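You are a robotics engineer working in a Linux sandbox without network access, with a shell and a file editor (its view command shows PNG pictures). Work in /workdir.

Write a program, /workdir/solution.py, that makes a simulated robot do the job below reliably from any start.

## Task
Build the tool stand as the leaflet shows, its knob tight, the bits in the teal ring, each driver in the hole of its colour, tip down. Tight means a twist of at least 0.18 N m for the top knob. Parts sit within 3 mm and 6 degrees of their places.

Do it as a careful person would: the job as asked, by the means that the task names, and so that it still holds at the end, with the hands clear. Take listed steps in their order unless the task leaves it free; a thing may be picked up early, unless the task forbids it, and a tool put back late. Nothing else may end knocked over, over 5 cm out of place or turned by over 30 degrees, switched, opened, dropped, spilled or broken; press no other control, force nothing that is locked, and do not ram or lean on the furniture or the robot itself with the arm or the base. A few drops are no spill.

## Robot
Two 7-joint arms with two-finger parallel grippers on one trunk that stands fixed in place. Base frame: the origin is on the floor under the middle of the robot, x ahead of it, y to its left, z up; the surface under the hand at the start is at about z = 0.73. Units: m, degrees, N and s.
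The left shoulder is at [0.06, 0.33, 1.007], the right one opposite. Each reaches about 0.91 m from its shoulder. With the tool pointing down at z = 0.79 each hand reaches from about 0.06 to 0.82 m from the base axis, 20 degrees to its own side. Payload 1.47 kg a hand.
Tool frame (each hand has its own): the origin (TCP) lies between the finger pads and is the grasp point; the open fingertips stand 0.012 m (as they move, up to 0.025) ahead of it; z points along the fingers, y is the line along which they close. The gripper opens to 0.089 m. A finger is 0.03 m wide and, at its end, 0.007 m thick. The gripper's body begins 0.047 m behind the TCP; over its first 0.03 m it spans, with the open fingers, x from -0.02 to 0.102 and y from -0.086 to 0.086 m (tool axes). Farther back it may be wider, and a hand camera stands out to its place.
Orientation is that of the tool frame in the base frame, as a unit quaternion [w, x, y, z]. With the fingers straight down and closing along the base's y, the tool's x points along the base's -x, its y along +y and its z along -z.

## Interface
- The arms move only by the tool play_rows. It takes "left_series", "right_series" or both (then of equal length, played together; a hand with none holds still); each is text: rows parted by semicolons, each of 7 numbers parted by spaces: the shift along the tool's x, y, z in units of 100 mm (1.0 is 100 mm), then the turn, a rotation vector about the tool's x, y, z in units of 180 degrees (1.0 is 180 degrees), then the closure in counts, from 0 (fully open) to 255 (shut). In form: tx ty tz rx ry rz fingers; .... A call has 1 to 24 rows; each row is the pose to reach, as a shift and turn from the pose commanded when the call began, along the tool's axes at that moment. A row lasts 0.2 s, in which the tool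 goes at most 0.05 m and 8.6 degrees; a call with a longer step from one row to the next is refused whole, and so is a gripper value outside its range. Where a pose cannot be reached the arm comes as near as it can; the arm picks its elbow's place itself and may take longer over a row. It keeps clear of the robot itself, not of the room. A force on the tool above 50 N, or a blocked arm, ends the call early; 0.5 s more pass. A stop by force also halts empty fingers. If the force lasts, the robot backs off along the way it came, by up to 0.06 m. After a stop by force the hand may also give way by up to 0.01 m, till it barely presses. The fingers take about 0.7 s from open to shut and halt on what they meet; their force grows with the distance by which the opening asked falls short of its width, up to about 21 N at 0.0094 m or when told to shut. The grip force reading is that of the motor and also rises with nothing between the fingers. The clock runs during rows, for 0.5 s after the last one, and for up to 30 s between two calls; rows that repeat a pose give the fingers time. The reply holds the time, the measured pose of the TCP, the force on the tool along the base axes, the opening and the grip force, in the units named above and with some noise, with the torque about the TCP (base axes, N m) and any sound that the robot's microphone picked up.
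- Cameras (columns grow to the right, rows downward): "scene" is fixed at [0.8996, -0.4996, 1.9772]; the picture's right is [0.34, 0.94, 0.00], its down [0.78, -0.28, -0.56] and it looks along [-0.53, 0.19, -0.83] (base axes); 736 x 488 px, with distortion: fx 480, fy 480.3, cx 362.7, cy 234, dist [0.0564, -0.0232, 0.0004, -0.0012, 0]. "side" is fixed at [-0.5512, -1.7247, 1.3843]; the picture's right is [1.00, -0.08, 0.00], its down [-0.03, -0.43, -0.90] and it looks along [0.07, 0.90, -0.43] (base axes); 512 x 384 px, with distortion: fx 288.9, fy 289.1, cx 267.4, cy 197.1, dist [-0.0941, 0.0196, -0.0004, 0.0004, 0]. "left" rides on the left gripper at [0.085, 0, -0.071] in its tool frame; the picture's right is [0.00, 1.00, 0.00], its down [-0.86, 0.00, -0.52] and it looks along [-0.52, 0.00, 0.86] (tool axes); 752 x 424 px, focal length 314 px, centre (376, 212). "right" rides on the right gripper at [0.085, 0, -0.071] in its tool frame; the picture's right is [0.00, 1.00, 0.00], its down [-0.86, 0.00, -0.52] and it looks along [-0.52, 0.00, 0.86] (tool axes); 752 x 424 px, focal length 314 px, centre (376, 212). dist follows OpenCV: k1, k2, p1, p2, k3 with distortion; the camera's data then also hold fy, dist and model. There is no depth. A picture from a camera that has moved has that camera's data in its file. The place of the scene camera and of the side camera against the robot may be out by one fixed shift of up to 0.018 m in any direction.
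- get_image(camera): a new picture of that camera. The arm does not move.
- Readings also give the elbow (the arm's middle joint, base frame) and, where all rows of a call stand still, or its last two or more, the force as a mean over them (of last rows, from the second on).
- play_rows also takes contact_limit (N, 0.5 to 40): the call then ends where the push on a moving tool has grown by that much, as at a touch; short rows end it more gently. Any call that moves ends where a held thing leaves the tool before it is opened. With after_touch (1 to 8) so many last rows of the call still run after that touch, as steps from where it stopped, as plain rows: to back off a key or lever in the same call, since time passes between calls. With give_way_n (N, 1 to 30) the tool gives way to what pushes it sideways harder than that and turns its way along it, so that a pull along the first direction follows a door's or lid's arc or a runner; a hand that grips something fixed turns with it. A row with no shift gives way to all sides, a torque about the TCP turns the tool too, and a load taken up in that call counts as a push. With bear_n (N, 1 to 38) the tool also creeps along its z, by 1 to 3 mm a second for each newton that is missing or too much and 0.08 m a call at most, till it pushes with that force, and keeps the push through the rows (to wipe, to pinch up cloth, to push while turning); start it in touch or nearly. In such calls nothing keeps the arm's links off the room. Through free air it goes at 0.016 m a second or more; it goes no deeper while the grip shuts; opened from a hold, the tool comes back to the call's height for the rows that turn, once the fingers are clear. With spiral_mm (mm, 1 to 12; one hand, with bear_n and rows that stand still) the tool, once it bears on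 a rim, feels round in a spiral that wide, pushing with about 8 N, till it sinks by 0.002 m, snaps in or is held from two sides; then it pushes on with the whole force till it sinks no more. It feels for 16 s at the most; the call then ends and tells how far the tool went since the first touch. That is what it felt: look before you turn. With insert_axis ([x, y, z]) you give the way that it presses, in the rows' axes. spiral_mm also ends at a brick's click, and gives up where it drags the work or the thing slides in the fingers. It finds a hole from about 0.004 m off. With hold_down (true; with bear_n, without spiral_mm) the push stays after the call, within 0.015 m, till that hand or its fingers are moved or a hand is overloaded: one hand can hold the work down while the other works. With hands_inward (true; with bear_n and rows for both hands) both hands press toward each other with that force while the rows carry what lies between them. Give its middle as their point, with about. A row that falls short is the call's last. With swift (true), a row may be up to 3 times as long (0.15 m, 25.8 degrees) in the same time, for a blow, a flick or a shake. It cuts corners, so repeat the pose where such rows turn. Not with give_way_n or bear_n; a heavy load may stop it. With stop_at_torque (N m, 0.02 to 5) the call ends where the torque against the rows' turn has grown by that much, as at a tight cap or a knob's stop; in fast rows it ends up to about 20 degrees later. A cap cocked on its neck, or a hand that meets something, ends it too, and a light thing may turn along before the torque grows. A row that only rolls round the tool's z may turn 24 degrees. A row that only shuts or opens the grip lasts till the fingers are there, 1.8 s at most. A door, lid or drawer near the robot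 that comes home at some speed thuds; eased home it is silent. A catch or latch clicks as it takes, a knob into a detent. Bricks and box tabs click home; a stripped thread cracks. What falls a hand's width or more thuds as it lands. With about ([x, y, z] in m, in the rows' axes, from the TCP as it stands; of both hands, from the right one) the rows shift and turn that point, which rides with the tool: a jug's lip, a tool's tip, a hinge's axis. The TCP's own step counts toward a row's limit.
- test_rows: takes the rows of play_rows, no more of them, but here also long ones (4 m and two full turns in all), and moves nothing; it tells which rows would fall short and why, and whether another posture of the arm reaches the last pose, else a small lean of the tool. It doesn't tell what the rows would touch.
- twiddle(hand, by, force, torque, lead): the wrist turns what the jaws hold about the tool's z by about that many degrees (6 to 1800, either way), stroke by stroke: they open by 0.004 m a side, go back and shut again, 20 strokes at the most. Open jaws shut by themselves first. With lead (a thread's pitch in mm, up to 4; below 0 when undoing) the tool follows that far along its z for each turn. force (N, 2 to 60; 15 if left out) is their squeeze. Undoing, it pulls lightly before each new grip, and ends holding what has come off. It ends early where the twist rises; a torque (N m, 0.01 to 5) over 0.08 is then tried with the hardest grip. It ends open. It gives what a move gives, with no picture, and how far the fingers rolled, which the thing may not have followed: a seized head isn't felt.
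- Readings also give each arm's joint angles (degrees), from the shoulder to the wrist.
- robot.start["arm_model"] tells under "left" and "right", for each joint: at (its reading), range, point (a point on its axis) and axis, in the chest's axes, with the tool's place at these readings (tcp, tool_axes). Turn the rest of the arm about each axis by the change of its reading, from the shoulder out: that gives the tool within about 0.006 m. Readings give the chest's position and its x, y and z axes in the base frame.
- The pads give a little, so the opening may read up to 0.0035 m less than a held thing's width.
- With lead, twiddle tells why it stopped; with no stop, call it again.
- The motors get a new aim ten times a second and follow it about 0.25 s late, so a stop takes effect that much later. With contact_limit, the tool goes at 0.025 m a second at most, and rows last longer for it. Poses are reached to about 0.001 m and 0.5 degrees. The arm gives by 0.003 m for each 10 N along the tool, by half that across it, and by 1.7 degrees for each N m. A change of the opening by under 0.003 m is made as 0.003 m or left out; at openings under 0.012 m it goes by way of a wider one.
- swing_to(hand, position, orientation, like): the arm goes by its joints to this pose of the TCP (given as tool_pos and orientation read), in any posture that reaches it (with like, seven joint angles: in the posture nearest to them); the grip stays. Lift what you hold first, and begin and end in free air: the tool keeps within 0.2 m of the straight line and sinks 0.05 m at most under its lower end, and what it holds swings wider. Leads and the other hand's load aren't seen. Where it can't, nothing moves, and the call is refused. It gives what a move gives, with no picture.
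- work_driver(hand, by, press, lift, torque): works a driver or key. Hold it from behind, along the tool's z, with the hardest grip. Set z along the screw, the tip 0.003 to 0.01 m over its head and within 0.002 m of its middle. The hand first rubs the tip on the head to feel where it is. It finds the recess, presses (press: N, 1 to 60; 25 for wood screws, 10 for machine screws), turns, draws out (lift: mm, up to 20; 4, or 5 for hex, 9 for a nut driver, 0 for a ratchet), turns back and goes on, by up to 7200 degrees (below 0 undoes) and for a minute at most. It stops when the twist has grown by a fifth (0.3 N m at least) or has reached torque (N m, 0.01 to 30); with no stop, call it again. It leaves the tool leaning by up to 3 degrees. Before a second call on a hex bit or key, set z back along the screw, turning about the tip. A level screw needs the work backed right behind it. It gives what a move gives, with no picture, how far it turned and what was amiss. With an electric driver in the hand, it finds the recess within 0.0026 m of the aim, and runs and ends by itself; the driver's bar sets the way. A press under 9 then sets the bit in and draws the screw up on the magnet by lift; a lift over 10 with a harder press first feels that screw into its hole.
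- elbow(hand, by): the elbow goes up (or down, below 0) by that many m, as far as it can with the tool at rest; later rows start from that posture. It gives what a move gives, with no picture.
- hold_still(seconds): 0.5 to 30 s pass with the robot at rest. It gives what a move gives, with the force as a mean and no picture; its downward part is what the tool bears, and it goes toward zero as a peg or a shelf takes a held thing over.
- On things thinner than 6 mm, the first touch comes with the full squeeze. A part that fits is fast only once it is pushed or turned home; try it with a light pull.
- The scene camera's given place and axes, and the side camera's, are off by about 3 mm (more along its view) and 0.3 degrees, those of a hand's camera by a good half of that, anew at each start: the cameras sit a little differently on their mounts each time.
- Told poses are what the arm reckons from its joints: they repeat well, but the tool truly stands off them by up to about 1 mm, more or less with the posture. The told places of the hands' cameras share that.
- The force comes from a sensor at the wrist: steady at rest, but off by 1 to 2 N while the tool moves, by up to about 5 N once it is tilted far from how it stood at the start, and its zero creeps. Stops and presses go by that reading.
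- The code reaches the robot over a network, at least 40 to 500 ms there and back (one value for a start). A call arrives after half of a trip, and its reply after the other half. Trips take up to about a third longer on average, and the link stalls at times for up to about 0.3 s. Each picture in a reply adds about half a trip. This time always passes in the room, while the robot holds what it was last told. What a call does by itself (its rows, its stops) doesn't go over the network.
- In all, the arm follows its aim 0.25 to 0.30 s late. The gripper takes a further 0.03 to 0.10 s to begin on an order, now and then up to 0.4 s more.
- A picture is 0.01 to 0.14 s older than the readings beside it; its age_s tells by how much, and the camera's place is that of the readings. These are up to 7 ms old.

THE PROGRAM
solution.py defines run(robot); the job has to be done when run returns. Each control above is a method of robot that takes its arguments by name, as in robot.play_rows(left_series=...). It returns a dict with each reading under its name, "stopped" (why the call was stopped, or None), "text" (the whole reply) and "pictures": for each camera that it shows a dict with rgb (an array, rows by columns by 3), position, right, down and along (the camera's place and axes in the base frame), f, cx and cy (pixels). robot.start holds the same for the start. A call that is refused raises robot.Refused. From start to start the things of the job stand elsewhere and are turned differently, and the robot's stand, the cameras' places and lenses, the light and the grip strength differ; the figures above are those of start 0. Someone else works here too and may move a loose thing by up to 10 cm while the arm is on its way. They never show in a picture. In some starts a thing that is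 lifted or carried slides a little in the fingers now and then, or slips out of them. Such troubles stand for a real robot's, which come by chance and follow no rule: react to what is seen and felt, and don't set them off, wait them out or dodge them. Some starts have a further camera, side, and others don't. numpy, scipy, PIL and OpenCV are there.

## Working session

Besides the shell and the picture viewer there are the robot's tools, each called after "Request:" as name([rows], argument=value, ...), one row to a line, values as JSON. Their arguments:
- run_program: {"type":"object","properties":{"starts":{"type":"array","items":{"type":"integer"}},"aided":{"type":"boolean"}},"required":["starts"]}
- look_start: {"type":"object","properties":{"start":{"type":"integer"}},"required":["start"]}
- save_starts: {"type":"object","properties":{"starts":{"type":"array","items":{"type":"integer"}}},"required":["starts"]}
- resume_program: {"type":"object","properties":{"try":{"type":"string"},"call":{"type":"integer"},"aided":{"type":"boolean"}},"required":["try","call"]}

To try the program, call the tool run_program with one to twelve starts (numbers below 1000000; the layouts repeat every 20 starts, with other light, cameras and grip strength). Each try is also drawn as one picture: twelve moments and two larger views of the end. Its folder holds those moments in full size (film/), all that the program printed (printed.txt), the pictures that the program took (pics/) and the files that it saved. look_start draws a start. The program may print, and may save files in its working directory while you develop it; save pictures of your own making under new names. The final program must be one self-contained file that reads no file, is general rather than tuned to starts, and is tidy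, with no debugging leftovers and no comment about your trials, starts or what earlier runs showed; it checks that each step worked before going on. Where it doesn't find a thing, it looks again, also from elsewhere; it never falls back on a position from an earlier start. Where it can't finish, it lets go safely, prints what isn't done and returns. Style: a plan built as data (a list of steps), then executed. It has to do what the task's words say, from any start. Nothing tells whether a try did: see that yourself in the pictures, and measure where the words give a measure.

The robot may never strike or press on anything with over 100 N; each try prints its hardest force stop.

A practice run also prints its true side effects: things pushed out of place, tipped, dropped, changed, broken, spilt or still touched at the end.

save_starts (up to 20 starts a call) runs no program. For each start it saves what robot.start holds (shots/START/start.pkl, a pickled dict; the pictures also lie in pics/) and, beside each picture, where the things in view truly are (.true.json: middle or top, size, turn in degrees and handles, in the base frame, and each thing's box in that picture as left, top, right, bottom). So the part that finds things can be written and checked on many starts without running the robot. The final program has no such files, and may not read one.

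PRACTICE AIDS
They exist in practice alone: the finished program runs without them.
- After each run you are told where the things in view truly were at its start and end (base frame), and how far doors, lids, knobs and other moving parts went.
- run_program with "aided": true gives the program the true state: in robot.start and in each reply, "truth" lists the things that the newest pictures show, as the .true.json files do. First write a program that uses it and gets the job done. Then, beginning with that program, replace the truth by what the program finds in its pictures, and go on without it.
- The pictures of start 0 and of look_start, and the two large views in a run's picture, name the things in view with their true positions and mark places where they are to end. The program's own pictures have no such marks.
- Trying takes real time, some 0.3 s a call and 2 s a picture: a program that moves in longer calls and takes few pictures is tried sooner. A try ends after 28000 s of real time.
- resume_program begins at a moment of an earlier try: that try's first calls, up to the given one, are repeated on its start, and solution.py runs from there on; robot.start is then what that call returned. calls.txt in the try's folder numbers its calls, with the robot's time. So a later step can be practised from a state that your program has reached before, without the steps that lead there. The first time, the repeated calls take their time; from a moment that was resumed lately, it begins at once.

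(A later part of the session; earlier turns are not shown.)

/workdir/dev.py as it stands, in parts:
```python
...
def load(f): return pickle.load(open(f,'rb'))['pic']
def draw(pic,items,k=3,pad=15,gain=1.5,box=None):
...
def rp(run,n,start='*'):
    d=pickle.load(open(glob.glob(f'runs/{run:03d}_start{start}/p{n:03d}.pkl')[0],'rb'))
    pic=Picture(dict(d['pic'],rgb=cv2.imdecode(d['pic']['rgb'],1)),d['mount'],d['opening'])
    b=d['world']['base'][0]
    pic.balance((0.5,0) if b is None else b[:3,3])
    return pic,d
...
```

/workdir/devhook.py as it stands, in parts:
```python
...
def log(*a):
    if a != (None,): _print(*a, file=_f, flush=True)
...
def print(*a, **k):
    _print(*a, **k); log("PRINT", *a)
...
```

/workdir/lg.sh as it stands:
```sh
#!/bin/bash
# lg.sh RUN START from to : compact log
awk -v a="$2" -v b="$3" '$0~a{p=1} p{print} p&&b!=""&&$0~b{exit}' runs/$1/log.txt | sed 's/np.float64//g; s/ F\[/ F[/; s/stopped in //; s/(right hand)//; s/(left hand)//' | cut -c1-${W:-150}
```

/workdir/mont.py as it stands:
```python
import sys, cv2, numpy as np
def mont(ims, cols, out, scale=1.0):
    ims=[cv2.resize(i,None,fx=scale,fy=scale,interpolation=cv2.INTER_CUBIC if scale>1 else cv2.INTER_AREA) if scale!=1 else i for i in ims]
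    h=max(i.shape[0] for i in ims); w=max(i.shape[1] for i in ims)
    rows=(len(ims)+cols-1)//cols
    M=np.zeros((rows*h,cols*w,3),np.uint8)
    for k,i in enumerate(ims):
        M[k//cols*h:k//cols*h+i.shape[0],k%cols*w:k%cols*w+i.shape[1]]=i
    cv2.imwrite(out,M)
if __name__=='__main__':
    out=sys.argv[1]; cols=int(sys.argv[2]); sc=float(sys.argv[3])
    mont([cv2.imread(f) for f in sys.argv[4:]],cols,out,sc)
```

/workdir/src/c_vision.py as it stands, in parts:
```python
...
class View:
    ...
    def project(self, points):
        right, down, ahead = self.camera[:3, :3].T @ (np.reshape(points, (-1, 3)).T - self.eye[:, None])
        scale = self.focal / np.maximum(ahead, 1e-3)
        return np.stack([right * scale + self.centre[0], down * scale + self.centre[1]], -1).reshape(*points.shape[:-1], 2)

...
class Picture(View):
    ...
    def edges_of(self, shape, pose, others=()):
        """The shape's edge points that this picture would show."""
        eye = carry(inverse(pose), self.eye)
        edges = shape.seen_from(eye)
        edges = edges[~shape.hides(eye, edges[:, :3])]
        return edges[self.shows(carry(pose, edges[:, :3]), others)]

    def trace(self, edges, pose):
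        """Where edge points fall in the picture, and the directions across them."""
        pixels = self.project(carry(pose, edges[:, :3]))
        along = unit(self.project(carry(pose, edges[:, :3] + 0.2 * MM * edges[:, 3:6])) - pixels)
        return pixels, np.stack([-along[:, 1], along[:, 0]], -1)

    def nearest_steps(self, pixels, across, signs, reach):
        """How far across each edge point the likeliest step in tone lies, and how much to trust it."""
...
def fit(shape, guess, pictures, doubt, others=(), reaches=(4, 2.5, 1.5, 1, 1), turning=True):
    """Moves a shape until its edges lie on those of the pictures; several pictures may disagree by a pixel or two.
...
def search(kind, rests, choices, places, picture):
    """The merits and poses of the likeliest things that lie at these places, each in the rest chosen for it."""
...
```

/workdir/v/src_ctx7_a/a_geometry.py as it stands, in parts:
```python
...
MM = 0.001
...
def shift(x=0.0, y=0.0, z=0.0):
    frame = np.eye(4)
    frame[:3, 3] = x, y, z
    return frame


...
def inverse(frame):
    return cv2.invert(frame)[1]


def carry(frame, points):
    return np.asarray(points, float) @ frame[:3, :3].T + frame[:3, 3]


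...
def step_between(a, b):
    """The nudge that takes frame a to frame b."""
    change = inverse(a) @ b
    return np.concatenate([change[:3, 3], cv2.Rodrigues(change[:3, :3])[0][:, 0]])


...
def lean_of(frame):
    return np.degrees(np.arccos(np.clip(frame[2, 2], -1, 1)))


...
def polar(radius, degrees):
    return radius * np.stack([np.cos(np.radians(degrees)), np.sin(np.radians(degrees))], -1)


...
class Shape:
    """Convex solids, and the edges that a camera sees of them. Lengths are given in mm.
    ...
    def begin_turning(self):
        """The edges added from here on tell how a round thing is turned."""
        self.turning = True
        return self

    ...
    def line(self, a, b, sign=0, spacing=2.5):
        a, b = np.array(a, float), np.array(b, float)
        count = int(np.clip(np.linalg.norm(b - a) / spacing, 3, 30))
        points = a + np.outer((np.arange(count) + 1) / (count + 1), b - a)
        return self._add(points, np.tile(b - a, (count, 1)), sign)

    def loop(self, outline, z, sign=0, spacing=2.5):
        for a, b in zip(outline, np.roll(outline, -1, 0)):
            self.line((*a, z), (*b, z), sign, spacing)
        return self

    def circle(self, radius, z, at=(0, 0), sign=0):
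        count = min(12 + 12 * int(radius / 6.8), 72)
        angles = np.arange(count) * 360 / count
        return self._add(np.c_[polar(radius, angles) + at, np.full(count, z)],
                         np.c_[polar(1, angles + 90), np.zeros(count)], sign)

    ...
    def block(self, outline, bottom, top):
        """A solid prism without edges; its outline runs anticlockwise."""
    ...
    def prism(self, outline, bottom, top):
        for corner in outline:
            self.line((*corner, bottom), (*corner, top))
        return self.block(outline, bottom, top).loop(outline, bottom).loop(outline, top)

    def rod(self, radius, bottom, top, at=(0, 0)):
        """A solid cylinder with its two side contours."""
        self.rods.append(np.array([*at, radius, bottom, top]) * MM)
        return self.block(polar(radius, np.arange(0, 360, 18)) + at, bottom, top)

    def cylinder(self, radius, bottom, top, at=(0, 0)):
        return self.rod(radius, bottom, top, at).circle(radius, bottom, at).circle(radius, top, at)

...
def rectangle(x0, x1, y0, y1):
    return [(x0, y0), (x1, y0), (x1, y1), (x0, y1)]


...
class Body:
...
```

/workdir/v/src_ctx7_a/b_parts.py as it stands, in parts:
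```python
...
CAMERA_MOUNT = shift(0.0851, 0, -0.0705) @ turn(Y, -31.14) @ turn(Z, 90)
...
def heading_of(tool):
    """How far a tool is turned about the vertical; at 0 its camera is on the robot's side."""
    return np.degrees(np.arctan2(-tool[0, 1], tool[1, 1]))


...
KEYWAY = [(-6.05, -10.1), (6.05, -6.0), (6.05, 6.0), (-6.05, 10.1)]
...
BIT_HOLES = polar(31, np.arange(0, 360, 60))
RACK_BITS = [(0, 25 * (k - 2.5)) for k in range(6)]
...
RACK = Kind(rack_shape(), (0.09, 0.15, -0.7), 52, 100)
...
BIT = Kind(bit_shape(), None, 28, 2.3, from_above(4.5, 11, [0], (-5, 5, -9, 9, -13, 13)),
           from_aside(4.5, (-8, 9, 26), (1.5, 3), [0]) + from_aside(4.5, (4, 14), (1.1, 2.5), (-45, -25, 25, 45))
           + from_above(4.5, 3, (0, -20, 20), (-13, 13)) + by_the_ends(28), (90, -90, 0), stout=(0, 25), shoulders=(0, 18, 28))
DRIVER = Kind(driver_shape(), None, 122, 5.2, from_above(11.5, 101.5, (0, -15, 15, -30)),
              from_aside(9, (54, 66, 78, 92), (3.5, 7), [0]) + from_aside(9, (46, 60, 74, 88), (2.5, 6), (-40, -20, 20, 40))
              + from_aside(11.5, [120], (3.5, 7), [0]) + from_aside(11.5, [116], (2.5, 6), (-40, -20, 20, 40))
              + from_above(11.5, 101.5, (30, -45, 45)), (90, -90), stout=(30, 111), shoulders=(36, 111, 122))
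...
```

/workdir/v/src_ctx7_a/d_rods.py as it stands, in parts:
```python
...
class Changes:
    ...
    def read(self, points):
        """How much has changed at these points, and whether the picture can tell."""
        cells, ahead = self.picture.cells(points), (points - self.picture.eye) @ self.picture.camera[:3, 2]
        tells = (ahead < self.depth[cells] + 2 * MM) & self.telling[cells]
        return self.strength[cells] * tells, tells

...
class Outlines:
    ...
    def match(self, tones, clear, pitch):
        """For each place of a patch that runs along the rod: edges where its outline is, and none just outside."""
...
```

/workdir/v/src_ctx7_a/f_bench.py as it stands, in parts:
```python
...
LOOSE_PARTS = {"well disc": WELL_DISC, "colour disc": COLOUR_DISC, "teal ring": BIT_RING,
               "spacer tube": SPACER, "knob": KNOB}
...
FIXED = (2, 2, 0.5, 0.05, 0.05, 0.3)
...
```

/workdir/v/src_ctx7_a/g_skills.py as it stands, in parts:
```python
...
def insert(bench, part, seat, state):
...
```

```bash
cd /workdir && W=175 ./lg.sh 025_start30 "== put the colour disc" "== read the colours" | grep -v "^option" | sed 's/J\[[^]]*\]//' | head -40; cat v/t_hold.py | head -30
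```

```text
== put the colour disc on the post
   state s057
   #61 t126 play16 l [0.4147, 0.1177, 0.9051] o0.0889 F[-0.2, 0.3, -0.3]   head pan, tilt: [17.9, 61.9]
   #62 pic left 
   #63 t130 play9 l [0.4182, 0.0933, 0.9061] o0.0889 F[-0.1, 0.5, -0.1]   head pan, tilt: [17.9, 61.9]
   #64 pic left 
  fit ['base'] [ 0.3 -0.7  0.8  0.  -0.  -0.1] 0.82 845
   #65 t134 play10 l [0.48, 0.2749, 0.8073] o0.0499 F[-0.2, 0.0, 0.1]   head pan, tilt: [17.9, 61.9]
   #66 pic left 
  fit ['colour disc'] [-0.4 -0.2 -0.1 -0.   0.   0. ] 0.8 453
   #67 t138 play13 l [0.4801, 0.2725, 0.7632] o0.0499 F[-0.4, 0.0, 0.0]   head pan, tilt: [17.9, 61.9]
   #68 t140 play2 l [0.4796, 0.2725, 0.7633] o0.032 F[-0.1, -0.1, -0.3]   head pan, tilt: [17.9, 61.9]
gripped 0.032 [-0.1 -0.1 -0.3]
back out [0. 0. 4.]
   #69 t141 play3 l [0.4796, 0.2729, 0.7832] o0.032 F[-0.3, 0.3, -1.3]   head pan, tilt: [17.9, 61.9]
   #70 pic left TRUE-held(tool) [ 1.  -0.5 -0.5] tilt 0 mine 0 dyaw 0
  fit [''] [ 0.5 -0.1  0.2 -0.  -0.1 -0. ] 0.74 393
   #72 t146 play15 l [0.4401, 0.11, 0.9031] o0.032 F[-0.1, 0.4, -1.1]   head pan, tilt: [17.9, 61.9]
   #73 pic left TRUE-held(tool) [ 0.2 -0.   3.3] tilt 0 mine 0 dyaw -4
  fit [''] [ 0.4 -0.1  4.5 -0.1  0.2 -0.4] 0.39 396
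   #74 t150 play24 l [0.4404, 0.1111, 0.8751] o0.032 F[0.1, 0.2, -1.1]  row 13 : CONTACT head pan, tilt: [17.9, 61.9]
lower True [ 0.03  0.33 35.01] [ 0.1  0.2 -1.1] [-0.04  0.01  0.02]
   #75 t155 play22 l [0.4402, 0.1113, 0.8441] o0.032 F[-1.0, 1.3, 0.2]  row 18 : CONTACT head pan, tilt: [17.9, 61.9]
lower on [-0.17  0.53  4.01] [-1.   1.3  0.2] [-0.02 -0.01  0.03]
   #76 t156 play12 l [0.4402, 0.1113, 0.8441] o0.032 F[-0.8, 1.0, -0.4]  row 4 : CONTACT head pan, tilt: [17.9, 61.9]
lower on [-0.17  0.53  4.01] [-0.8  1.  -0.4] [-0.05 -0.04  0.02]
   #77 t165 play2 l [0.4384, 0.1127, 0.8444] o0.032 F[-0.2, 0.9, 0.7]  row 2 : it sank and bears again, or is held from two sides the left tool wen
spiral [-0.2  0.9  0.7] [-0.06 -0.05  0.  ]
   #78 t167 play12 l [0.4385, 0.1124, 0.8443] o0.032 F[-0.4, 0.5, 0.1]  row 5 : CONTACT head pan, tilt: [17.9, 61.9]
lower on [-1.87  1.63  4.21] [-0.4  0.5  0.1] [-0.06 -0.06  0.  ]
   #79 t170 play12 l [0.4381, 0.1118, 0.9] o0.032 F[-0.4, 0.2, -1.0]   head pan, tilt: [17.9, 61.9]
   #80 pic left TRUE-held(tool) [ 0.6 -0.   4.5] tilt 0 mine 1 dyaw -4
  fit [''] [ 0.4 -0.1  3.8  0.3 -0.3  3.8] 0.64 399
   #82 t174 play11 l [0.4046, 0.3208, 0.7833] o0.032 F[-0.1, 0.0, -1.3]   head pan, tilt: [17.9, 61.9]
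   #83 t178 play13 l [0.4054, 0.32, 0.7683] o0.032 F[-0.1, 0.4, 0.6]  row 13 : CONTACT head pan, tilt: [17.9, 61.9]
   #84 t179 play2 l [0.4046, 0.3196, 0.7683] o0.04 F[0.1, 0.2, 0.1]   head pan, tilt: [17.9, 61.9]
   #85 t181 play5 l [0.4048, 0.3198, 0.8134] o0.04 F[-0.2, 0.3, 0.0]   head pan, tilt: [17.9, 61.9]
PRINT put the colour disc on the post: the colour disc did not go home
back out [0. 0. 4.]
   #86 t183 play5 l [0.4046, 0.3197, 0.8534] o0.04 F[-0.9, 0.5, -0.5]   head pan, tilt: [17.9, 61.9]
import sys; sys.path.insert(0,'/workdir')
exec(open('dev.py').read())
ims=[]
for n,kind in ((32,WELL_DISC),(76,COLOUR_DISC),(28,WELL_DISC)):
    pic,d=rp(22,n); hold=d['hold']
    for doubt in ((2,1,2,2,2,2),(3,1,3,2,3,2)):
        h=hold
        for it in range(2):
            f=fit_about(pic.tool@shift(z=0.015),[Body(kind.shape,pic.tool@h)],[pic],doubt)
            h=inverse(pic.tool)@f.pose@pic.tool@h
        print(n,doubt,step_between(hold,h)*SC)
    ims.append(draw(pic,[(kind.shape,pic.tool@h)],k=2))
cv2.imwrite('v/o.png',ims[0])
```

```bash
cd /workdir && cat > v/k3.py <<'E'
import glob,re,numpy as np
rows=[]
for d in sorted(glob.glob('runs/0[12]*_start*')):
    step='';held=None
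    try: L=open(d+'/log.txt').read().split('\n')
    except: continue
    for i,l in enumerate(L):
        if l.startswith('== '): step=l[3:]
        m=re.search(r'TRUE-held\(tool\) \[([^\]]*)\] tilt (\d+) mine (\d+) dyaw (-?\d+)',l)
        if m: held=(np.array(m.group(1).split(),float),int(m.group(2)),int(m.group(3)),int(m.group(4)))
        if l.startswith('lower '):
            if l.startswith('lower on'): continue
            g=[float(re.search(r'\[([^\]]*)\]',l).group(1).split()[2])]
            for k in L[i+1:i+12]:
                if k.startswith('lower on'): g.append(float(re.search(r'\[([^\]]*)\]',k).group(1).split()[2]))
                if k.startswith(('==','PRINT')): break
            rows.append((d[5:],step,held,g)); held=None
for w in ('bit','driver'):
    R=[r for r in rows if w in r[1]]
    print(w,len(R),'with truth',sum(r[2] is not None for r in R), 'final gap pct',np.percentile([r[3][-1] for r in R],[1,10,50,90,99]))
    for r in R:
        if abs(r[3][-1])>2.3 or (r[2] is not None and (np.abs(r[2][0]).max()>2.5 or abs(r[2][1]-r[2][2])>2)): print('  ',r)
E
python3 v/k3.py | cut -c1-170
```

```text
bit 133 with truth 133 final gap pct [-4.2428 -2.748  -0.88    0.124   6.6096]
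   ('012_start1', 'put bit 1 in the teal ring', (array([ 9.3, 28.8, 17.9]), 0, 0, -120), [3.96])
   ('012_start2', 'put bit 4 in the teal ring', (array([ 0.5,  1. , -0.6]), 0, 0, 70), [3.19])
   ('016_start5', 'put bit 6 in the teal ring', (array([-3.8,  0.1, -1.2]), 0, 0, 46), [-3.5])
   ('016_start5', 'put bit 5 in the teal ring', (array([ 0.6, -0.2, -0.5]), 1, 0, 50), [-4.31])
   ('016_start5', 'put bit 3 in the teal ring', (array([ 1.3,  0.3, -0.2]), 0, 0, 50), [-3.74])
   ('016_start5', 'put bit 1 in the teal ring', (array([24.2, 21.8, 22.6]), 0, 0, -32), [-3.79])
   ('017_start6', 'put bit 4 in the teal ring', (array([ 1.4, -1. ,  6.2]), 0, 0, 27), [6.88, 6.88, 6.98])
   ('017_start6', 'put bit 4 in the teal ring', (array([ 0.9, -0. ,  8.6]), 0, 0, 25), [13.28, 11.88, 6.78, 6.78, 6.68])
   ('017_start6', 'put bit 4 in the teal ring', (array([ 0.7, -0.9,  7.2]), 5, 0, 26), [6.56, 6.56, 6.46])
   ('017_start6', 'put bit 1 in the teal ring', (array([ 0.9, -0.4, -2.4]), 1, 0, 104), [-3.19])
   ('018_start10', 'put bit 6 in the teal ring', (array([ 0. , -0.7, -0.6]), 1, 0, -60), [-3.17])
   ('018_start10', 'put bit 5 in the teal ring', (array([-0.1, -0.1, -1.8]), 1, 0, -70), [-2.37])
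   ('018_start10', 'put bit 4 in the teal ring', (array([ 1.2, -0.1, -1.3]), 0, 0, -60), [-2.81])
   ('018_start10', 'put bit 2 in the teal ring', (array([ 1.3,  0.5, -1.1]), 0, 0, 80), [-2.98])
   ('018_start10', 'put bit 1 in the teal ring', (array([10.1, 26. , 19.5]), 17, 0, -112), [-1.56])
   ('018_start11', 'put bit 3 in the teal ring', (array([ 1.2, -0.3, -4.1]), 0, 0, 125), [-4.1])
   ('018_start12', 'put bit 4 in the teal ring', (array([ 1.6,  1. , -3.9]), 2, 0, 45), [-4.49])
   ('018_start12', 'put bit 2 in the teal ring', (array([-21. ,  25.1,  19.5]), 0, 0, -5), [-1.04])
   ('018_start12', 'put bit 1 in the teal ring', (array([15.8, 27.7, 17.7]), 0, 0, -41), [-1.34])
   ('018_start13', 'put bit 2 in the teal ring', (array([ 0.2,  0. , -0.4]), 1, 0, 70), [-2.62])
   ('018_start13', 'put bit 1 in the teal ring', (array([-0.2, 29.8, 18.5]), 0, 0, -102), [-3.18])
   ('018_start14', 'put bit 6 in the teal ring', (array([ 0.3, -0.2, -1. ]), 0, 0, 50), [-2.78])
   ('018_start14', 'put bit 5 in the teal ring', (array([ 0.8, -0.2, -0.6]), 0, 0, -10), [-2.98])
   ('018_start14', 'put bit 1 in the teal ring', (array([-5.7, 26.9, 18.9]), 12, 0, -79), [-2.91])
   ('018_start7', 'put bit 1 in the teal ring', (array([ 9.6, 29.5, 17.5]), 0, 0, -41), [-0.48])
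   ('018_start8', 'put bit 1 in the teal ring', (array([ 4.2, 30.5, 18.3]), 0, 0, -59), [4.41, -0.79])
   ('018_start9', 'put bit 2 in the teal ring', (array([-15.5,  27.7,  17.1]), 0, 1, 31), [-0.34])
   ('018_start9', 'put bit 1 in the teal ring', (array([15.9, 28.7, 18.4]), 0, 0, -61), [-1.29])
   ('023_start0', 'put bit 1 in the teal ring', (array([16.2, 29. , 16.5]), 0, 0, -51), [4.06, -0.84])
   ('023_start1', 'put bit 4 in the teal ring', (array([ 1.7,  0.1, -0.6]), 0, 0, -110), [4.94, 4.94])
   ('023_start1', 'put bit 1 in the teal ring', (array([14.8, 27.3, 17.9]), 0, 0, -101), [-0.69])
   ('023_start13', 'put bit 1 in the teal ring', (array([15. , 26.6, 17.5]), 0, 0, -51), [3.9, -0.5])
   ('023_start16', 'put bit 2 in the teal ring', (array([-16. ,  28.2,  17.9]), 0, 0, 21), [-1.2])
   ('023_start16', 'put bit 1 in the teal ring', (array([15.1, 25.3, 19.1]), 0, 0, -49), [-1.46])
   ('023_start17', 'put bit 3 in the teal ring', (array([0.9, 1.4, 1.2]), 2, 0, 76), [3.72, 3.92])
   ('023_start2', 'put bit 6 in the teal ring', (array([ 1.4, -0.5, -0.3]), 1, 0, 60), [4.32, 4.32])
   ('023_start3', 'put bit 2 in the teal ring', (array([-14. ,  26.3,  18.6]), 0, 0, 20), [-0.88])
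   ('023_start3', 'put bit 1 in the teal ring', (array([14.6, 25.9, 17.3]), 0, 0, -50), [4.63, 4.63])
   ('023_start4', 'put bit 6 in the teal ring', (array([ 1.3, -0.6,  0.6]), 0, 0, 60), [4.75, 4.55])
   ('023_start4', 'put bit 2 in the teal ring', (array([-13.9,  28. ,  19. ]), 0, 0, 11), [-1.35])
   ('023_start4', 'put bit 1 in the teal ring', (array([15.1, 25.1, 19.4]), 0, 0, -50), [-0.13])
   ('023_start5', 'put bit 5 in the teal ring', (array([ 1. ,  0. , -0.6]), 0, 0, 59), [4.09, 3.59])
   ('023_start5', 'put bit 1 in the teal ring', (array([14.8, 27.6, 17.2]), 0, 0, -52), [-0.82])
   ('023_start6', 'put bit 2 in the teal ring', (array([-14.7,  27.1,  19.1]), 0, 0, 20), [-1.13])
   ('023_start6', 'put bit 1 in the teal ring', (array([14.3, 27.5, 17.6]), 0, 0, 46), [4.13, 4.13])
driver 177 with truth 177 final gap pct [-3.5684 -1.67   -0.84    3.738  57.2096]
   ('012_start1', 'put the matching driver in hole 1', (array([ 1.6, -0. , -2. ]), 2, 0, -6), [-2.82])
   ('012_start1', 'put the matching driver in hole 4', (array([ 2.6,  0.7, -0.7]), 1, 0, -60), [-1.81])
   ('012_start1', 'put the matching driver in hole 5', (array([ 3.7, -0.8, -0.1]), 3, 0, -16), [-1.14])
   ('017_start6', 'put the matching driver in hole 4', (array([ 1.4, -0.8,  0. ]), 1, 0, 119), [59.1, 59.1, 57.2])
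   ('017_start6', 'put the matching driver in hole 4', (array([ 2.9, -0.2, -2.1]), 1, 0, 122), [57.28, 57.28, 55.08])
   ('017_start6', 'put the matching driver in hole 4', (array([ 5.4, -0. , -4.1]), 1, 0, 134), [-3.4])
   ('017_start6', 'put the matching driver in hole 5', (array([ 0.8, -1.2,  6.6]), 3, 0, 46), [6.46, 6.46, 6.16])
   ('017_start6', 'put the matching driver in hole 5', (array([ 0.1, -0.2,  6.6]), 4, 0, 46), [5.12, 5.12, 4.02])
   ('017_start6', 'put the matching driver in hole 5', (array([-1.3,  0.3,  4.5]), 2, 0, 45), [4.55, 4.35, 3.55])
   ('018_start10', 'put the matching driver in hole 2', (array([ 5.2, -0.3, -0.7]), 2, 0, -40), [-0.64])
   ('018_start10', 'put the matching driver in hole 3', (array([-3.4, -0.3,  0.4]), 3, 0, -50), [-0.28])
   ('018_start10', 'put the matching driver in hole 1', (array([3.1, 0.7, 0.6]), 1, 0, 110), [-1.74])
   ('018_start10', 'put the matching driver in hole 4', (array([ 2.5,  0.3, -0.8]), 3, 0, -44), [-3.69])
   ('018_start10', 'put the matching driver in hole 8', (array([ 2.7, -1.3, -2.3]), 1, 0, 10), [-2.97])
   ('018_start10', 'put the matching driver in hole 5', (array([ 2.7, -0. , -2.6]), 3, 0, -30), [57.06, 56.96, 54.26])
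   ('018_start10', 'put the matching driver in hole 5', (array([ 5.2,  1.1, -3.2]), 5, 0, -15), [55.89, 55.39])
   ('018_start11', 'put the matching driver in hole 3', (array([-1.8,  0.3, -0.6]), 3, 0, -60), [5.18, 5.18])
   ('018_start11', 'put the matching driver in hole 4', (array([ 1.6,  0.4, -1.3]), 1, 0, -40), [54.25, 53.95, 51.85])
   ('018_start11', 'put the matching driver in hole 4', (array([10.2,  0.1, -4.7]), 6, 0, -44), [26.49, -3.11])
   ('018_start12', 'put the matching driver in hole 2', (array([ 6.2,  0.7, -1.9]), 4, 0, 90), [-0.43])
   ('018_start12', 'put the matching driver in hole 3', (array([-2.4, -0.1,  0.7]), 3, 0, 60), [-0.57])
   ('018_start12', 'put the matching driver in hole 4', (array([ 2.1,  1.2, -0.3]), 1, 0, 40), [58.36, 58.26, 56.16])
   ('018_start12', 'put the matching driver in hole 4', (array([ 4.4, -0.3, -3.6]), 3, 0, 46), [55.99, -4.31])
   ('018_start12', 'put the matching driver in hole 5', (array([ 0.1,  0.1, -1. ]), 1, 0, 10), [60.2, 59.7])
   ('018_start12', 'put the matching driver in hole 6', (array([-1. ,  0.2, -0.2]), 3, 0, 10), [-1.18])
   ('018_start13', 'put the matching driver in hole 3', (array([-2.7,  0.2,  0.3]), 2, 0, 90), [4.38, 4.38])
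   ('018_start13', 'put the matching driver in hole 1', (array([ 3. ,  0.1, -0.3]), 2, 1, 61), [-1.05])
   ('018_start13', 'put the matching driver in hole 4', (array([ 1.5, -0.4, -1.2]), 2, 0, 40), [57.03, 56.33, 53.83])
   ('018_start13', 'put the matching driver in hole 4', (array([ 6.5, -0.6, -2.7]), 4, 0, 45), [-3.39])
   ('018_start13', 'put the matching driver in hole 7', (array([ 2.6, -0.3, -0.2]), 2, 0, 50), [0.24])
   ('018_start14', 'put the matching driver in hole 3', (array([-1.4, -0.4, -0.5]), 3, 0, 40), [56.39, 55.39, 4.09, 4.09])
   ('018_start14', 'put the matching driver in hole 4', (array([ 1.3, -0. , -1. ]), 1, 0, 60), [56.63, 56.53, 54.23])
   ('018_start14', 'put the matching driver in hole 4', (array([ 4.3, -0.8, -2.6]), 2, 0, 73), [55.07, 54.97])
   ('018_start7', 'put the matching driver in hole 4', (array([2. , 0.7, 0.1]), 0, 0, 40), [-3.53])
   ('018_start8', 'put the matching driver in hole 3', (array([-3.7,  0.5,  1.5]), 3, 0, 60), [0.91])
   ('018_start8', 'put the matching driver in hole 4', (array([0.1, 0.3, 0.2]), 0, 0, 40), [59.34, 59.24, 57.24])
   ('018_start8', 'put the matching driver in hole 4', (array([ 4.4,  1. , -2.3]), 3, 0, 45), [58.45, 58.35, 56.65])
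   ('018_start8', 'put the matching driver in hole 4', (array([ 7.6, -0. , -2.5]), 6, 0, 46), [58.52, 58.52, 56.82])
   ('018_start9', 'put the matching driver in hole 4', (array([0.8, 0.4, 0.1]), 1, 0, 40), [-3.22])
   ('023_start17', 'put the matching driver in hole 1', (array([2.6, 0.3, 2. ]), 1, 1, 45), [0.81])
   ('023_start17', 'put the matching driver in hole 8', (array([ 3.1, -0.6,  1.1]), 0, 0, 16), [0.11])
   ('023_start4', 'put the matching driver in hole 1', (array([ 2.7, -0.7,  0.8]), 1, 0, 40), [-0.81])
```

```bash
cd /workdir && cat > v/k3.py <<'E'
import glob,re,numpy as np
for d in sorted(glob.glob('runs/01[2-9]*_start*')+glob.glob('runs/02*_start*')):
    step='';held=None
    try: L=open(d+'/log.txt').read().split('\n')
    except: continue
    for i,l in enumerate(L):
        if l.startswith('== '): step=l[3:]
        m=re.search(r'TRUE-held\(tool\) \[([^\]]*)\]',l)
        if m: held=m.group(1)
        if l.startswith('spiral') and ('bit' in step or ('driver' in step and d>'runs/019') or 'start6' in d):
            g=lambda k: re.search(r'\[([^\]]*)\]',k).group(1).split()[2] if k.startswith('lower') else k[:20]
            t=L[i-1]; t=t[t.index('J['):].split(']',1)[1]
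            nxt=[k for k in L[i+1:i+6] if k.startswith(('lower','PRINT','=='))]
            print(d[5:],step[4:22],held,'|',g(L[i-2]),'->',[g(k) for k in nxt],re.sub(r'stopped in row \d+ \(\w+ hand\):|head pan.*','',t)[:150])
E
python3 v/k3.py | sed 's/it sank and bears again, or is held from two sides/SANK/; s/the \(left\|right\) tool went//' | cut -c1-210
```

```text
012_start1 bit 1 in the teal  10.2 28.3  4.5 |    #179 pic right TR -> ['== read the colours ']    since the first touch: [-0.0049, -0.0026, -0.0009]
012_start2 bit 4 in the teal   1.2  0.5 -0.2 |    #144 pic right TR -> ['== put bit 3 in the ']   SANK  since the first touch: [-0.0028, -0.0026, -0.0001]
017_start6 bit 4 in the teal   1.4 -1.   6.2 | 6.88 -> ['6.98', 'PRINT put bit 4 in t']    since the first touch: [-0.0008, -0.0015, 0.0001]
017_start6 bit 4 in the teal   0.9 -0.   8.6 | 6.78 -> ['6.68', 'PRINT put bit 4 in t']    since the first touch: [-0.0013, -0.001, -0.0002]
017_start6 bit 4 in the teal   0.7 -0.9  7.2 | 6.56 -> ['6.46', 'PRINT put bit 4 in t']    since the first touch: [-0.0003, 0.0001, -0.0001]
017_start6 the matching drive  1.4 -0.8  0.  | 59.1 -> ['57.2', 'PRINT put the matchi']    since the first touch: [-0.0011, 0.0018, -0.0015]
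017_start6 the matching drive  2.9 -0.2 -2.1 | 57.28 -> ['55.08', 'PRINT put the matchi']    since the first touch: [-0.0018, -0.0005, -0.0019]
017_start6 the matching drive  0.8 -1.2  6.6 | 6.46 -> ['6.16', 'PRINT put the matchi']    since the first touch: [-0.0005, 0.0004, -0.0004]
017_start6 the matching drive  0.1 -0.2  6.6 | 5.12 -> ['4.02', 'PRINT put the matchi']    since the first touch: [-0.0011, 0.001, -0.0009]
017_start6 the matching drive -1.3  0.3  4.5 | 4.35 -> ['3.55', 'PRINT put the matchi']    since the first touch: [-0.0009, -0.0014, -0.0009]
023_start1 bit 4 in the teal   1.7  0.1 -0.6 | 4.94 -> ['== put bit 3 in the ']   SANK  since the first touch: [-0.0061, 0.0011, -0.0054]
023_start17 bit 3 in the teal  0.9 1.4 1.2 | 3.92 -> ['== put bit 2 in the ']    since the first touch: [-0.0052, -0.0111, -0.0021]
023_start2 bit 6 in the teal   1.4 -0.5 -0.3 | 4.32 -> ['== put bit 5 in the ']   SANK  since the first touch: [-0.0006, 0.0003, -0.0051]
023_start3 bit 1 in the teal  14.6 25.9 17.3 | 4.63 -> ['== note how the benc']   SANK  since the first touch: [-0.0008, -0.0004, -0.0054]
023_start4 bit 6 in the teal   1.3 -0.6  0.6 | 4.55 -> ['== put bit 5 in the ']    since the first touch: [-0.001, -0.0037, -0.003]
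023_start5 bit 5 in the teal   1.   0.  -0.6 | 3.59 -> ['== put bit 4 in the ']    since the first touch: [0.0002, -0.0033, -0.0022]
023_start6 bit 1 in the teal  14.3 27.5 17.6 | 4.13 -> ['== note how the benc']   SANK  since the first touch: [-0.0011, -0.0013, -0.0051]
```

```bash
cd /workdir && cat > v/k4.py <<'E'
import sys,re; sys.path.insert(0,'/workdir')
exec(open('dev.py').read())
out=[]
for d in sorted(glob.glob('runs/02[35]*_start*')):
    L=open(d+'/log.txt').read().split('\n'); step=''
    for i,l in enumerate(L):
        if l.startswith('== '): step=l[3:]
        m=re.search(r'#(\d+) pic (\w+) TRUE-held\(tool\) \[([^\]]*)\]',l)
        if m and step.startswith('put bit'):
            low=[k for k in L[i+1:i+6] if k.startswith('lower')]
            if not low: continue
            e=pickle.load(open(f'{d}/p{int(m.group(1)):03d}.pkl','rb')); h=np.array(m.group(3).split(),float)
            if np.abs(h).max()>5: continue
            ring=[t for t in e['truth'] if t['name']=='bit ring'][0]
            told=shift(*e['pic']['position']); told[:3,:3]=np.c_[e['pic']['right'],e['pic']['down'],e['pic']['along']]; tool=told@inverse(CAMERA_MOUNT)
            n2=[int(x) for x in re.findall(r'#(\d+) pic','\n'.join(L[i+1:i+40]))]
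            if not n2: continue
            w=pickle.load(open(f'{d}/p{n2[0]:03d}.pkl','rb'))['world']['teal ring'][0]
            er=(ring['centre']-carry(w,(0,0,.011)))@tool[:3,:3]/MM
            g=float(re.search(r'\[([^\]]*)\]',low[0]).group(1).split()[2])
            off=np.array(re.search(r'\[([^\]]*)\]',low[0]).group(1).split(),float)@tool[:3,:3]
            out.append((*h,*er,g,e['hold'][0,3]/MM,*off[:2]))
            if g>2.5: print(d[5:],step[4:9],h,er.round(1),g,round(e['hold'][0,3]/MM,1),off.round(1))
o=np.array(out); print(len(o)); print('held',o[:,:3].mean(0),o[:,:3].std(0)); print('ring',o[:,3:6].mean(0),o[:,3:6].std(0))
r=o[:,:3]-o[:,3:6]; print('rel',r.mean(0),r.std(0)); print('rel miss',r[o[:,6]>2.5].mean(0)); print('off',o[:,8:].mean(0),o[:,8:].std(0))
E
python3 v/k4.py
```

```text
023_start1 bit 4 [ 1.7  0.1 -0.6] [0.8 0.1 0. ] 4.94 13.2 [-0.1 -0.8 -4.9]
023_start17 bit 3 [0.9 1.4 1.2] [-0.8  1.4  1.7] 3.72 -12.8 [-0.6 -0.6 -3.7]
023_start2 bit 6 [ 1.4 -0.5 -0.3] [0.5 0.2 0.3] 4.32 -13.4 [ 0.   0.8 -4.3]
023_start2 bit 5 [ 0.2  0.5 -0.2] [ 0.3 -0.3  0.3] 3.53 -13.1 [-0.3 -0.4 -3.5]
023_start4 bit 6 [ 1.3 -0.6  0.6] [ 0.4 -0.9  1.2] 4.75 -12.9 [ 0.4  0.1 -4.7]
023_start5 bit 5 [ 1.   0.  -0.6] [-0.4  0.3  0.8] 4.09 -13.1 [ 0.2 -0.1 -4.1]
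023_start6 bit 6 [-0.6 -0.4 -0.8] [-1.  -0.3 -0.1] 3.69 -8.7 [ 0.3  0.5 -3.7]
45
held [ 0.64  0.02 -0.24] [0.76 0.59 0.66]
ring [ 0.21 -0.02  0.33] [0.59 0.61 0.51]
rel [ 0.43  0.04 -0.57] [0.58 0.57 0.56]
rel miss [ 0.86  0.01 -0.71]
off [-0.18  0.08] [0.35 0.47]
```

```bash
cd /workdir && cat > v/k4.py <<'E'
import sys,re; sys.path.insert(0,'/workdir')
exec(open('dev.py').read())
def log(*a): pass
out=[]
for d in sorted(glob.glob('runs/02[35]*_start*')):
    L=open(d+'/log.txt').read().split('\n'); step=''
    for i,l in enumerate(L):
        if l.startswith('== '): step=l[3:]
        m=re.search(r'#(\d+) pic (\w+)',l)
        if m and step.startswith('put bit') and L[i+1].startswith("  fit ['rack"):
            n=int(m.group(1)); pic,e=rp(int(d[5:8]),n,d.split('start')[1])
            n2=[int(x) for x in re.findall(r'#(\d+) pic','\n'.join(L[i+1:i+40]))]
            if not n2: continue
            rack=pickle.load(open(f'{d}/p{n2[0]:03d}.pkl','rb'))['world']['rack'][0]
            k=int(step[8])-1; mine=carry(rack,np.array([*RACK_BITS[k],18])*MM)
            ts=[t['centre'] for t in e['truth'] if 'spare' in t['name'] and np.linalg.norm(t['centre']-mine)<0.004]
            if ts: out.append((*(ts[0]-mine)/MM,*((ts[0]-mine)@pic.tool[:3,:3]/MM)[:2],heading_of(pic.tool),rack[2,3]/MM-730,k))
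o=np.array(out); print(len(o),o.mean(0),o.std(0))
for lo,hi in ((-180,-60),(-60,-20),(-20,20),(20,60),(60,180)):
    s=o[(o[:,5]>=lo)&(o[:,5]<hi)]; 
    if len(s): print(lo,hi,len(s),s.mean(0),s.std(0))
print(np.corrcoef(o[:,3],o[:,6])[0,1])
E
python3 v/k4.py
```

```text
106 [ -0.48   0.41   0.46   0.76  -0.15 -33.53  -0.47   2.79] [ 0.6   0.69  0.49  0.55  0.56 64.07  0.49  1.59]
-180 -60 58 [ -0.44   0.73   0.4    0.83  -0.21 -72.44  -0.4    2.76] [ 0.62  0.52  0.5   0.55  0.58 11.91  0.5   1.68]
-60 -20 19 [ -0.66   0.45   0.38   0.8   -0.27 -52.4   -0.38   2.89] [ 0.5   0.63  0.32  0.54  0.53 14.34  0.32  1.59]
-20 20 13 [-0.89 -0.01  0.55  0.89 -0.08 -5.34 -0.55  2.31] [0.45 0.61 0.55 0.45 0.61 7.5  0.56 1.43]
60 180 16 [ -0.06  -0.43   0.71   0.4    0.16 106.97  -0.72   3.19] [0.36 0.48 0.49 0.52 0.29 9.85 0.49 1.24]
0.2218774922377749
```

```bash
cd /workdir && cat > v/k4.py <<'E'
import sys,re; sys.path.insert(0,'/workdir')
exec(open('dev.py').read())
def log(*a): pass
S=[]
for d in sorted(glob.glob('runs/02[35]*_start*')):
    L=open(d+'/log.txt').read().split('\n'); step=''
    for i,l in enumerate(L):
        if l.startswith('== '): step=l[3:]
        m=re.search(r'#(\d+) pic (\w+)',l)
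        if m and step.startswith('put bit') and L[i+1].startswith("  fit ['rack"):
            n=int(m.group(1)); pic,e=rp(int(d[5:8]),n,d.split('start')[1]); k=int(step[8])-1
            rack=e['world']['rack'][0]; mine=carry(rack,np.array([*RACK_BITS[k],18])*MM)
            ts=[t['centre'] for t in e['truth'] if 'spare' in t['name'] and np.linalg.norm(t['centre']-mine)<0.004]
            oth=[Body((BIT if q.startswith('bit') else DRIVER).shape,p) for q,(p,s) in e['world'].items() if s=='racked']
            if ts: S.append((pic,rack,k,np.array(ts[0]),oth))
S=S[::2]
# residual of each edge family
fam={}
for pic,rack,k,t,oth in S:
    f=fit(RACK.shape,rack,[pic],(2,2,2,.05,.05,.5),oth)
    e=pic.edges_of(RACK.shape,f.pose,oth); px,ac=pic.trace(e,f.pose); miss,w=pic.nearest_steps(px,ac,e[:,6],1.5)
    up=np.sum((pic.project(carry(f.pose,e[:,:3])+Z*MM)-px)*ac,1)
    for r,m,ww,u in zip(e,miss,w,up):
        if ww>.4 and abs(u)>.4:
            key=('y' if abs(r[4])>.999 else 'x' if abs(r[3])>.999 else 'o', round(r[0]/MM) if abs(r[4])>.999 else round(r[1]/MM) if abs(r[3])>.999 else 0, round(r[2]/MM), 'near' if (carry(inverse(f.pose),pic.eye)-r[:3])[0 if abs(r[4])>.999 else 1]>0 else 'far')
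            fam.setdefault(key,[]).append(m/u)
for k,v in sorted(fam.items()):
    if len(v)>100: print(k,len(v),round(np.median(v),2))
o=np.array([(*((t-carry(f.pose,np.array([*RACK_BITS[k],18])*MM))@pic.tool[:3,:3]/MM),f.support) for pic,rack,k,t,oth in S for f in [fit(RACK.shape,rack,[pic],(2,2,2,.05,.05,.5),oth)]]); print(o.mean(0),o.std(0))
pic,rack,k,t,oth=S[3]; f=fit(RACK.shape,rack,[pic],FIXED,oth)
cv2.imwrite('v/o.png',draw(pic,[(RACK.shape,f.pose)],k=3,gain=2,box=(150,60,650,424)))
E
python3 v/k4.py
```

```text
('o', 0, 12, 'far') 275 0.16
('o', 0, 12, 'near') 707 0.34
('x', -72, 4, 'near') 388 -0.02
('x', -72, 12, 'near') 138 0.04
('x', -72, 52, 'near') 182 -0.01
('x', 72, 0, 'near') 229 0.11
('x', 72, 4, 'far') 341 -0.0
('x', 72, 4, 'near') 835 -0.33
('x', 72, 12, 'far') 138 0.13
('x', 72, 12, 'near') 218 -0.21
('x', 72, 52, 'far') 215 0.01
('x', 72, 52, 'near') 609 -0.06
('y', -13, 0, 'far') 487 0.05
('y', -13, 12, 'far') 416 -0.24
('y', -13, 12, 'near') 234 0.24
('y', -3, 12, 'far') 115 0.02
('y', 3, 12, 'far') 116 0.37
('y', 13, 12, 'far') 725 0.16
('y', 61, 4, 'far') 973 0.07
('y', 61, 52, 'far') 678 -0.07
('y', 133, 52, 'far') 170 -0.01
[ 0.83 -0.19 -0.49  0.92] [0.52 0.56 0.52 0.04]
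```

View /workdir/v/o.png

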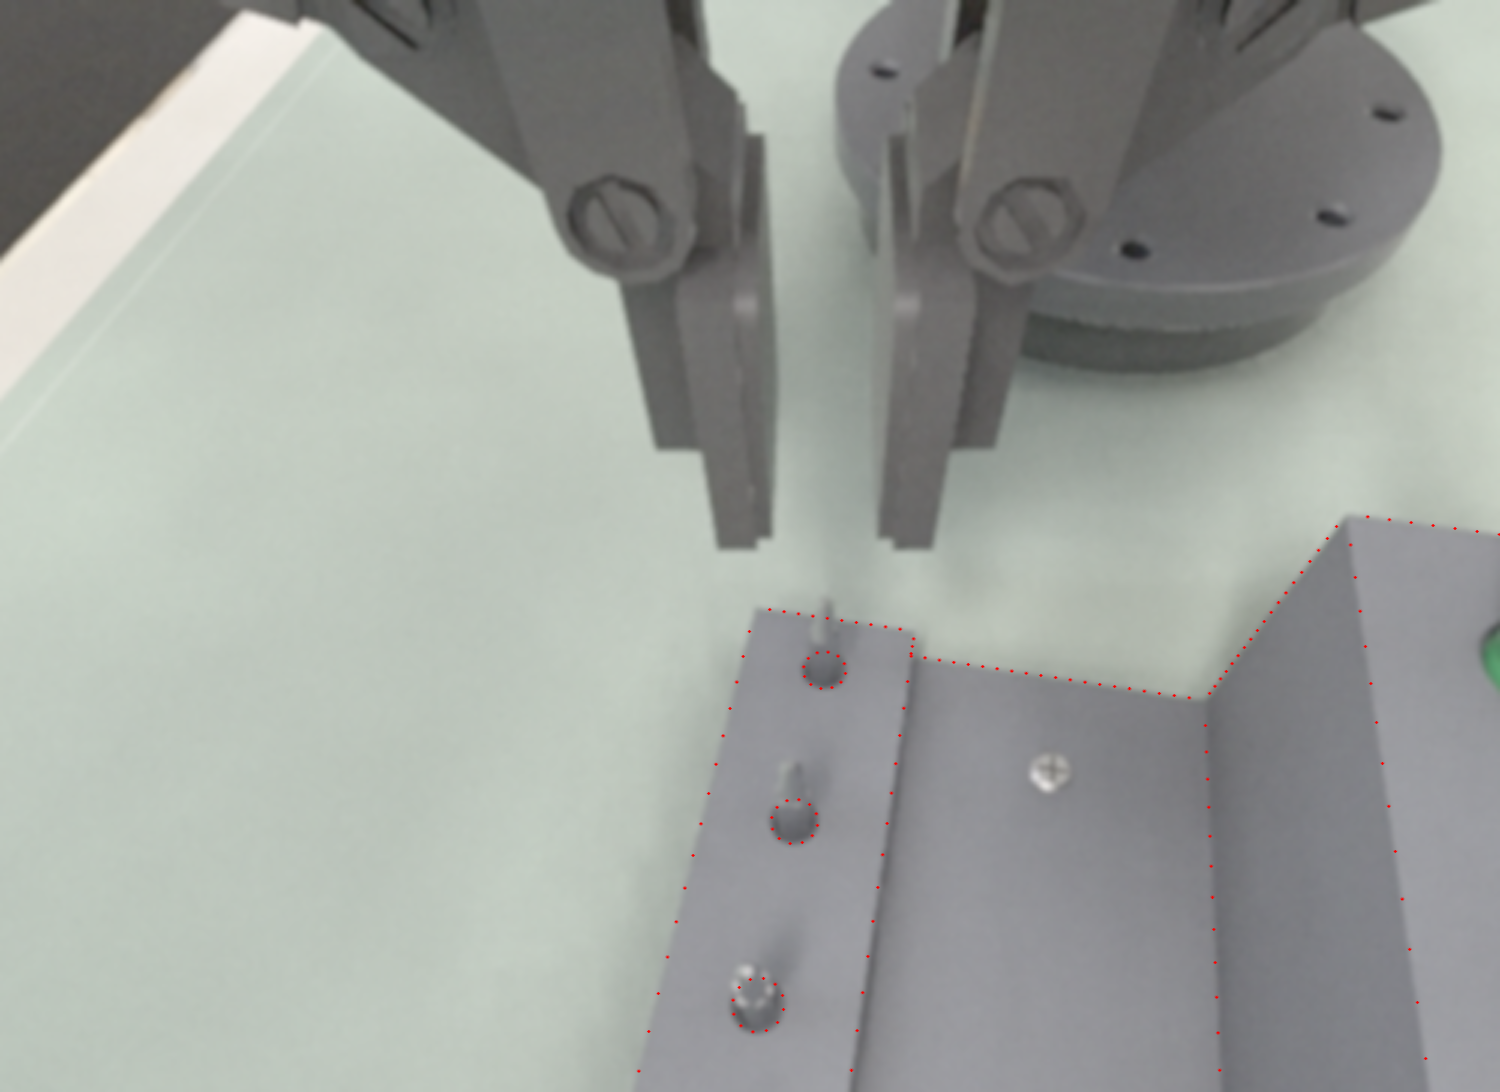

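```bash
cd /workdir && cat > v/k4.py <<'E'
import sys,re; sys.path.insert(0,'/workdir')
exec(open('dev.py').read())
def log(*a): pass
N={"teal ring":"bit ring","knob":"top knob"}
R={}
for d in sorted(glob.glob('runs/02[35]*_start*')):
    L=open(d+'/log.txt').read().split('\n')
    for i,l in enumerate(L[:-1]):
        m=re.search(r'#(\d+) pic (\w+)',l); f=re.match(r"  fit \['(well disc|colour disc|teal ring|spacer tube|knob)'\]",L[i+1])
        if m and f:
            pic,e=rp(int(d[5:8]),int(m.group(1)),d.split('start')[1]); name=f.group(1); kind=LOOSE_PARTS[name]
            pose,state=e['world'][name]
            t=[t for t in e['truth'] if t['name']==N.get(name,name)]
            if not t or lean_of(pose)>3: continue
            oth=[Body(BIT.shape,p) for q,(p,s) in e['world'].items() if s=='placed' and q.startswith('bit')]+[Body(LOOSE_PARTS[q].shape,p) for q,(p,s) in e['world'].items() if s=='placed' and q in LOOSE_PARTS and q!=name]
            g=fit(kind.shape,pose,[pic],(3,3,3,.05,.05,2),oth)
            if g.support>.6:
                R.setdefault((name,state),[]).append(np.r_[(t[0]['centre']-carry(g.pose,(0,0,kind.height/2*MM)))@pic.tool[:3,:3]/MM,np.linalg.norm(pic.eye-pose[:3,3])/MM])
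for k,v in R.items(): print(k,len(v),np.mean(v,0),np.std(v,0))
M=[]
for d in sorted(glob.glob('runs/02[35]*_start*')):
    s=pickle.load(open(sorted(glob.glob(d+'/s*.pkl'))[2],'rb'))
    M+=[step_between(np.eye(4),a[0]['mount']@inverse(CAMERA_MOUNT))[:3]/MM for a in s['arms']]
print('mount',np.mean(M,0),np.std(M,0))
E
python3 v/k4.py
```

```text
('well disc', 'loose') 25 [  0.41  -0.23  -0.01 163.94] [0.63 0.58 0.34 2.18]
('spacer tube', 'loose') 25 [ -0.2   -0.06  -0.06 178.67] [0.65 0.51 0.47 4.92]
('colour disc', 'loose') 27 [  0.44  -0.08  -0.57 170.68] [0.56 0.55 0.38 1.79]
('teal ring', 'loose') 25 [  0.07  -0.03   0.13 169.64] [0.68 0.47 0.56 2.26]
('knob', 'loose') 3 [  0.91   0.39  -0.65 172.35] [0.42 0.63 0.8  8.8 ]
mount [-0.84  0.05  0.65] [1.3  0.94 1.77]
```

```bash
cd /workdir && cat > v/k4.py <<'E'
import sys,re; sys.path.insert(0,'/workdir')
exec(open('dev.py').read())
def log(*a): pass
S=[]
for d in sorted(glob.glob('runs/02[35]*_start*')):
    L=open(d+'/log.txt').read().split('\n'); step=''
    for i,l in enumerate(L):
        if l.startswith('== '): step=l[3:]
        m=re.search(r'#(\d+) pic (\w+)',l)
        if m and step.startswith('put bit') and L[i+1].startswith("  fit ['rack"):
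            n=int(m.group(1)); pic,e=rp(int(d[5:8]),n,d.split('start')[1]); k=int(step[8])-1
            rack=e['world']['rack'][0]; mine=carry(rack,np.array([*RACK_BITS[k],18])*MM)
            ts=[t['centre'] for t in e['truth'] if 'spare' in t['name'] and np.linalg.norm(t['centre']-mine)<0.004]
            oth=[Body((BIT if q.startswith('bit') else DRIVER).shape,p) for q,(p,s) in e['world'].items() if s=='racked']
            if ts: S.append((pic,rack,k,np.array(ts[0]),oth))
S=S[::2]
def rs(b,h,top,fl):
    L=72-b
    shape = Shape().prism(rectangle(61+b, 133-b, -L, L), fl, top).prism(rectangle(-13+b, 13-b, -L, L), 0, h)
    shape.block(rectangle(-13+b, 133-b, -L, L), 0, fl)
    for y in (-L, L): shape.line((13, y, fl), (61, y, fl))
    for place in RACK_BITS: shape.circle(3.3, h, place)
    return shape
for a in [(0,11.8,52,4),(.2,11.8,52,4),(0,12,52,4),(0,11.8,51.7,4),(.15,11.8,51.7,3.8),(0,11.5,51.5,3.5)]:
  sh=rs(*a)
  for zd in (2,):
    o=np.array([(*((t-carry(f.pose,np.array([*RACK_BITS[k],18])*MM))@pic.tool[:3,:3]/MM),f.support) for pic,rack,k,t,oth in S for f in [fit(sh,rack,[pic],(2,2,zd,.05,.05,.5),oth)]]); print(a,zd,o.mean(0).round(3).tolist(),o.std(0))
E
python3 v/k4.py
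```

```text
(0, 11.8, 52, 4) 2 [0.828, -0.191, -0.49, 0.917] [0.52 0.56 0.52 0.04]
(0.2, 11.8, 52, 4) 2 [0.619, -0.132, -0.336, 0.854] [0.52 0.56 0.53 0.06]
(0, 12, 52, 4) 2 [0.793, -0.18, -0.509, 0.919] [0.52 0.56 0.52 0.04]
(0, 11.8, 51.7, 4) 2 [0.742, -0.164, -0.265, 0.918] [0.53 0.56 0.53 0.04]
(0.15, 11.8, 51.7, 3.8) 2 [0.614, -0.136, -0.13, 0.892] [0.52 0.56 0.53 0.05]
(0, 11.5, 51.5, 3.5) 2 [0.744, -0.167, 0.013, 0.917] [0.52 0.56 0.53 0.04]
```

```bash
cd /workdir && cat > v/k4.py <<'E'
import sys,re; sys.path.insert(0,'/workdir')
exec(open('dev.py').read())
def log(*a): pass
S=[]
for d in sorted(glob.glob('runs/02[35]*_start*')):
    L=open(d+'/log.txt').read().split('\n'); step=''
    for i,l in enumerate(L[:-3]):
        if l.startswith('== '): step=l[3:]
        m=re.search(r'#(\d+) pic (\w+)',l)
        if m and step.startswith('put bit') and L[i+2].startswith("  fit ['teal"):
            pic,e=rp(int(d[5:8]),int(m.group(1)),d.split('start')[1])
            ring=[t for t in e['truth'] if t['name']=='bit ring'][0]
            oth=[Body((BIT if q.startswith('bit') else LOOSE_PARTS[q]).shape,p) for q,(p,s) in e['world'].items() if s=='placed' and q!='teal ring']
            S.append((pic,e['world']['teal ring'][0],np.array(ring['centre']),oth))
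def rs(r,t,hub):
    shape = Shape().rod(r, 0, t - 0.5).circle(r, 0).circle(r, t).cylinder(hub, t, 21.8).begin_turning().loop(KEYWAY, 21.8, sign=1, spacing=1.5)
    for place in BIT_HOLES: shape.circle(2.35, 9.6, place, sign=1)
    return shape
def holes():
    shape=Shape()
    for place in BIT_HOLES: shape.circle(2.35, 9.6, place, sign=1)
    return shape.block(polar(15.5,np.arange(0,360,18)),10,21.8)
for a in [(38.7,10,15.5),(38.9,10,15.5),(39.0,10,15.5),(38.9,9.8,15.5),0]:
    sh=rs(*a) if a else holes()
    o=np.array([(*((t-carry(f.pose,(0,0,.011)))@pic.tool[:3,:3]/MM),f.support) for pic,p,t,oth in S for f in [fit(sh,p,[pic],(2,2,2,.05,.05,1),oth)]]); print(a,len(o),o.mean(0).round(3).tolist(),o.std(0))
E
python3 v/k4.py
```

```text
(38.7, 10, 15.5) 57 [-0.019, -0.172, 0.558, 0.742] [0.93 1.15 0.77 0.12]
(38.9, 10, 15.5) 57 [0.468, -0.159, -0.028, 0.744] [0.92 1.16 0.8  0.12]
(39.0, 10, 15.5) 57 [0.692, -0.17, -0.296, 0.739] [0.95 1.26 0.88 0.13]
(38.9, 9.8, 15.5) 57 [0.435, -0.182, 0.075, 0.744] [0.95 1.28 0.83 0.13]
0 57 [0.055, -0.158, 0.482, 0.75] [0.76 1.22 0.63 0.16]
```

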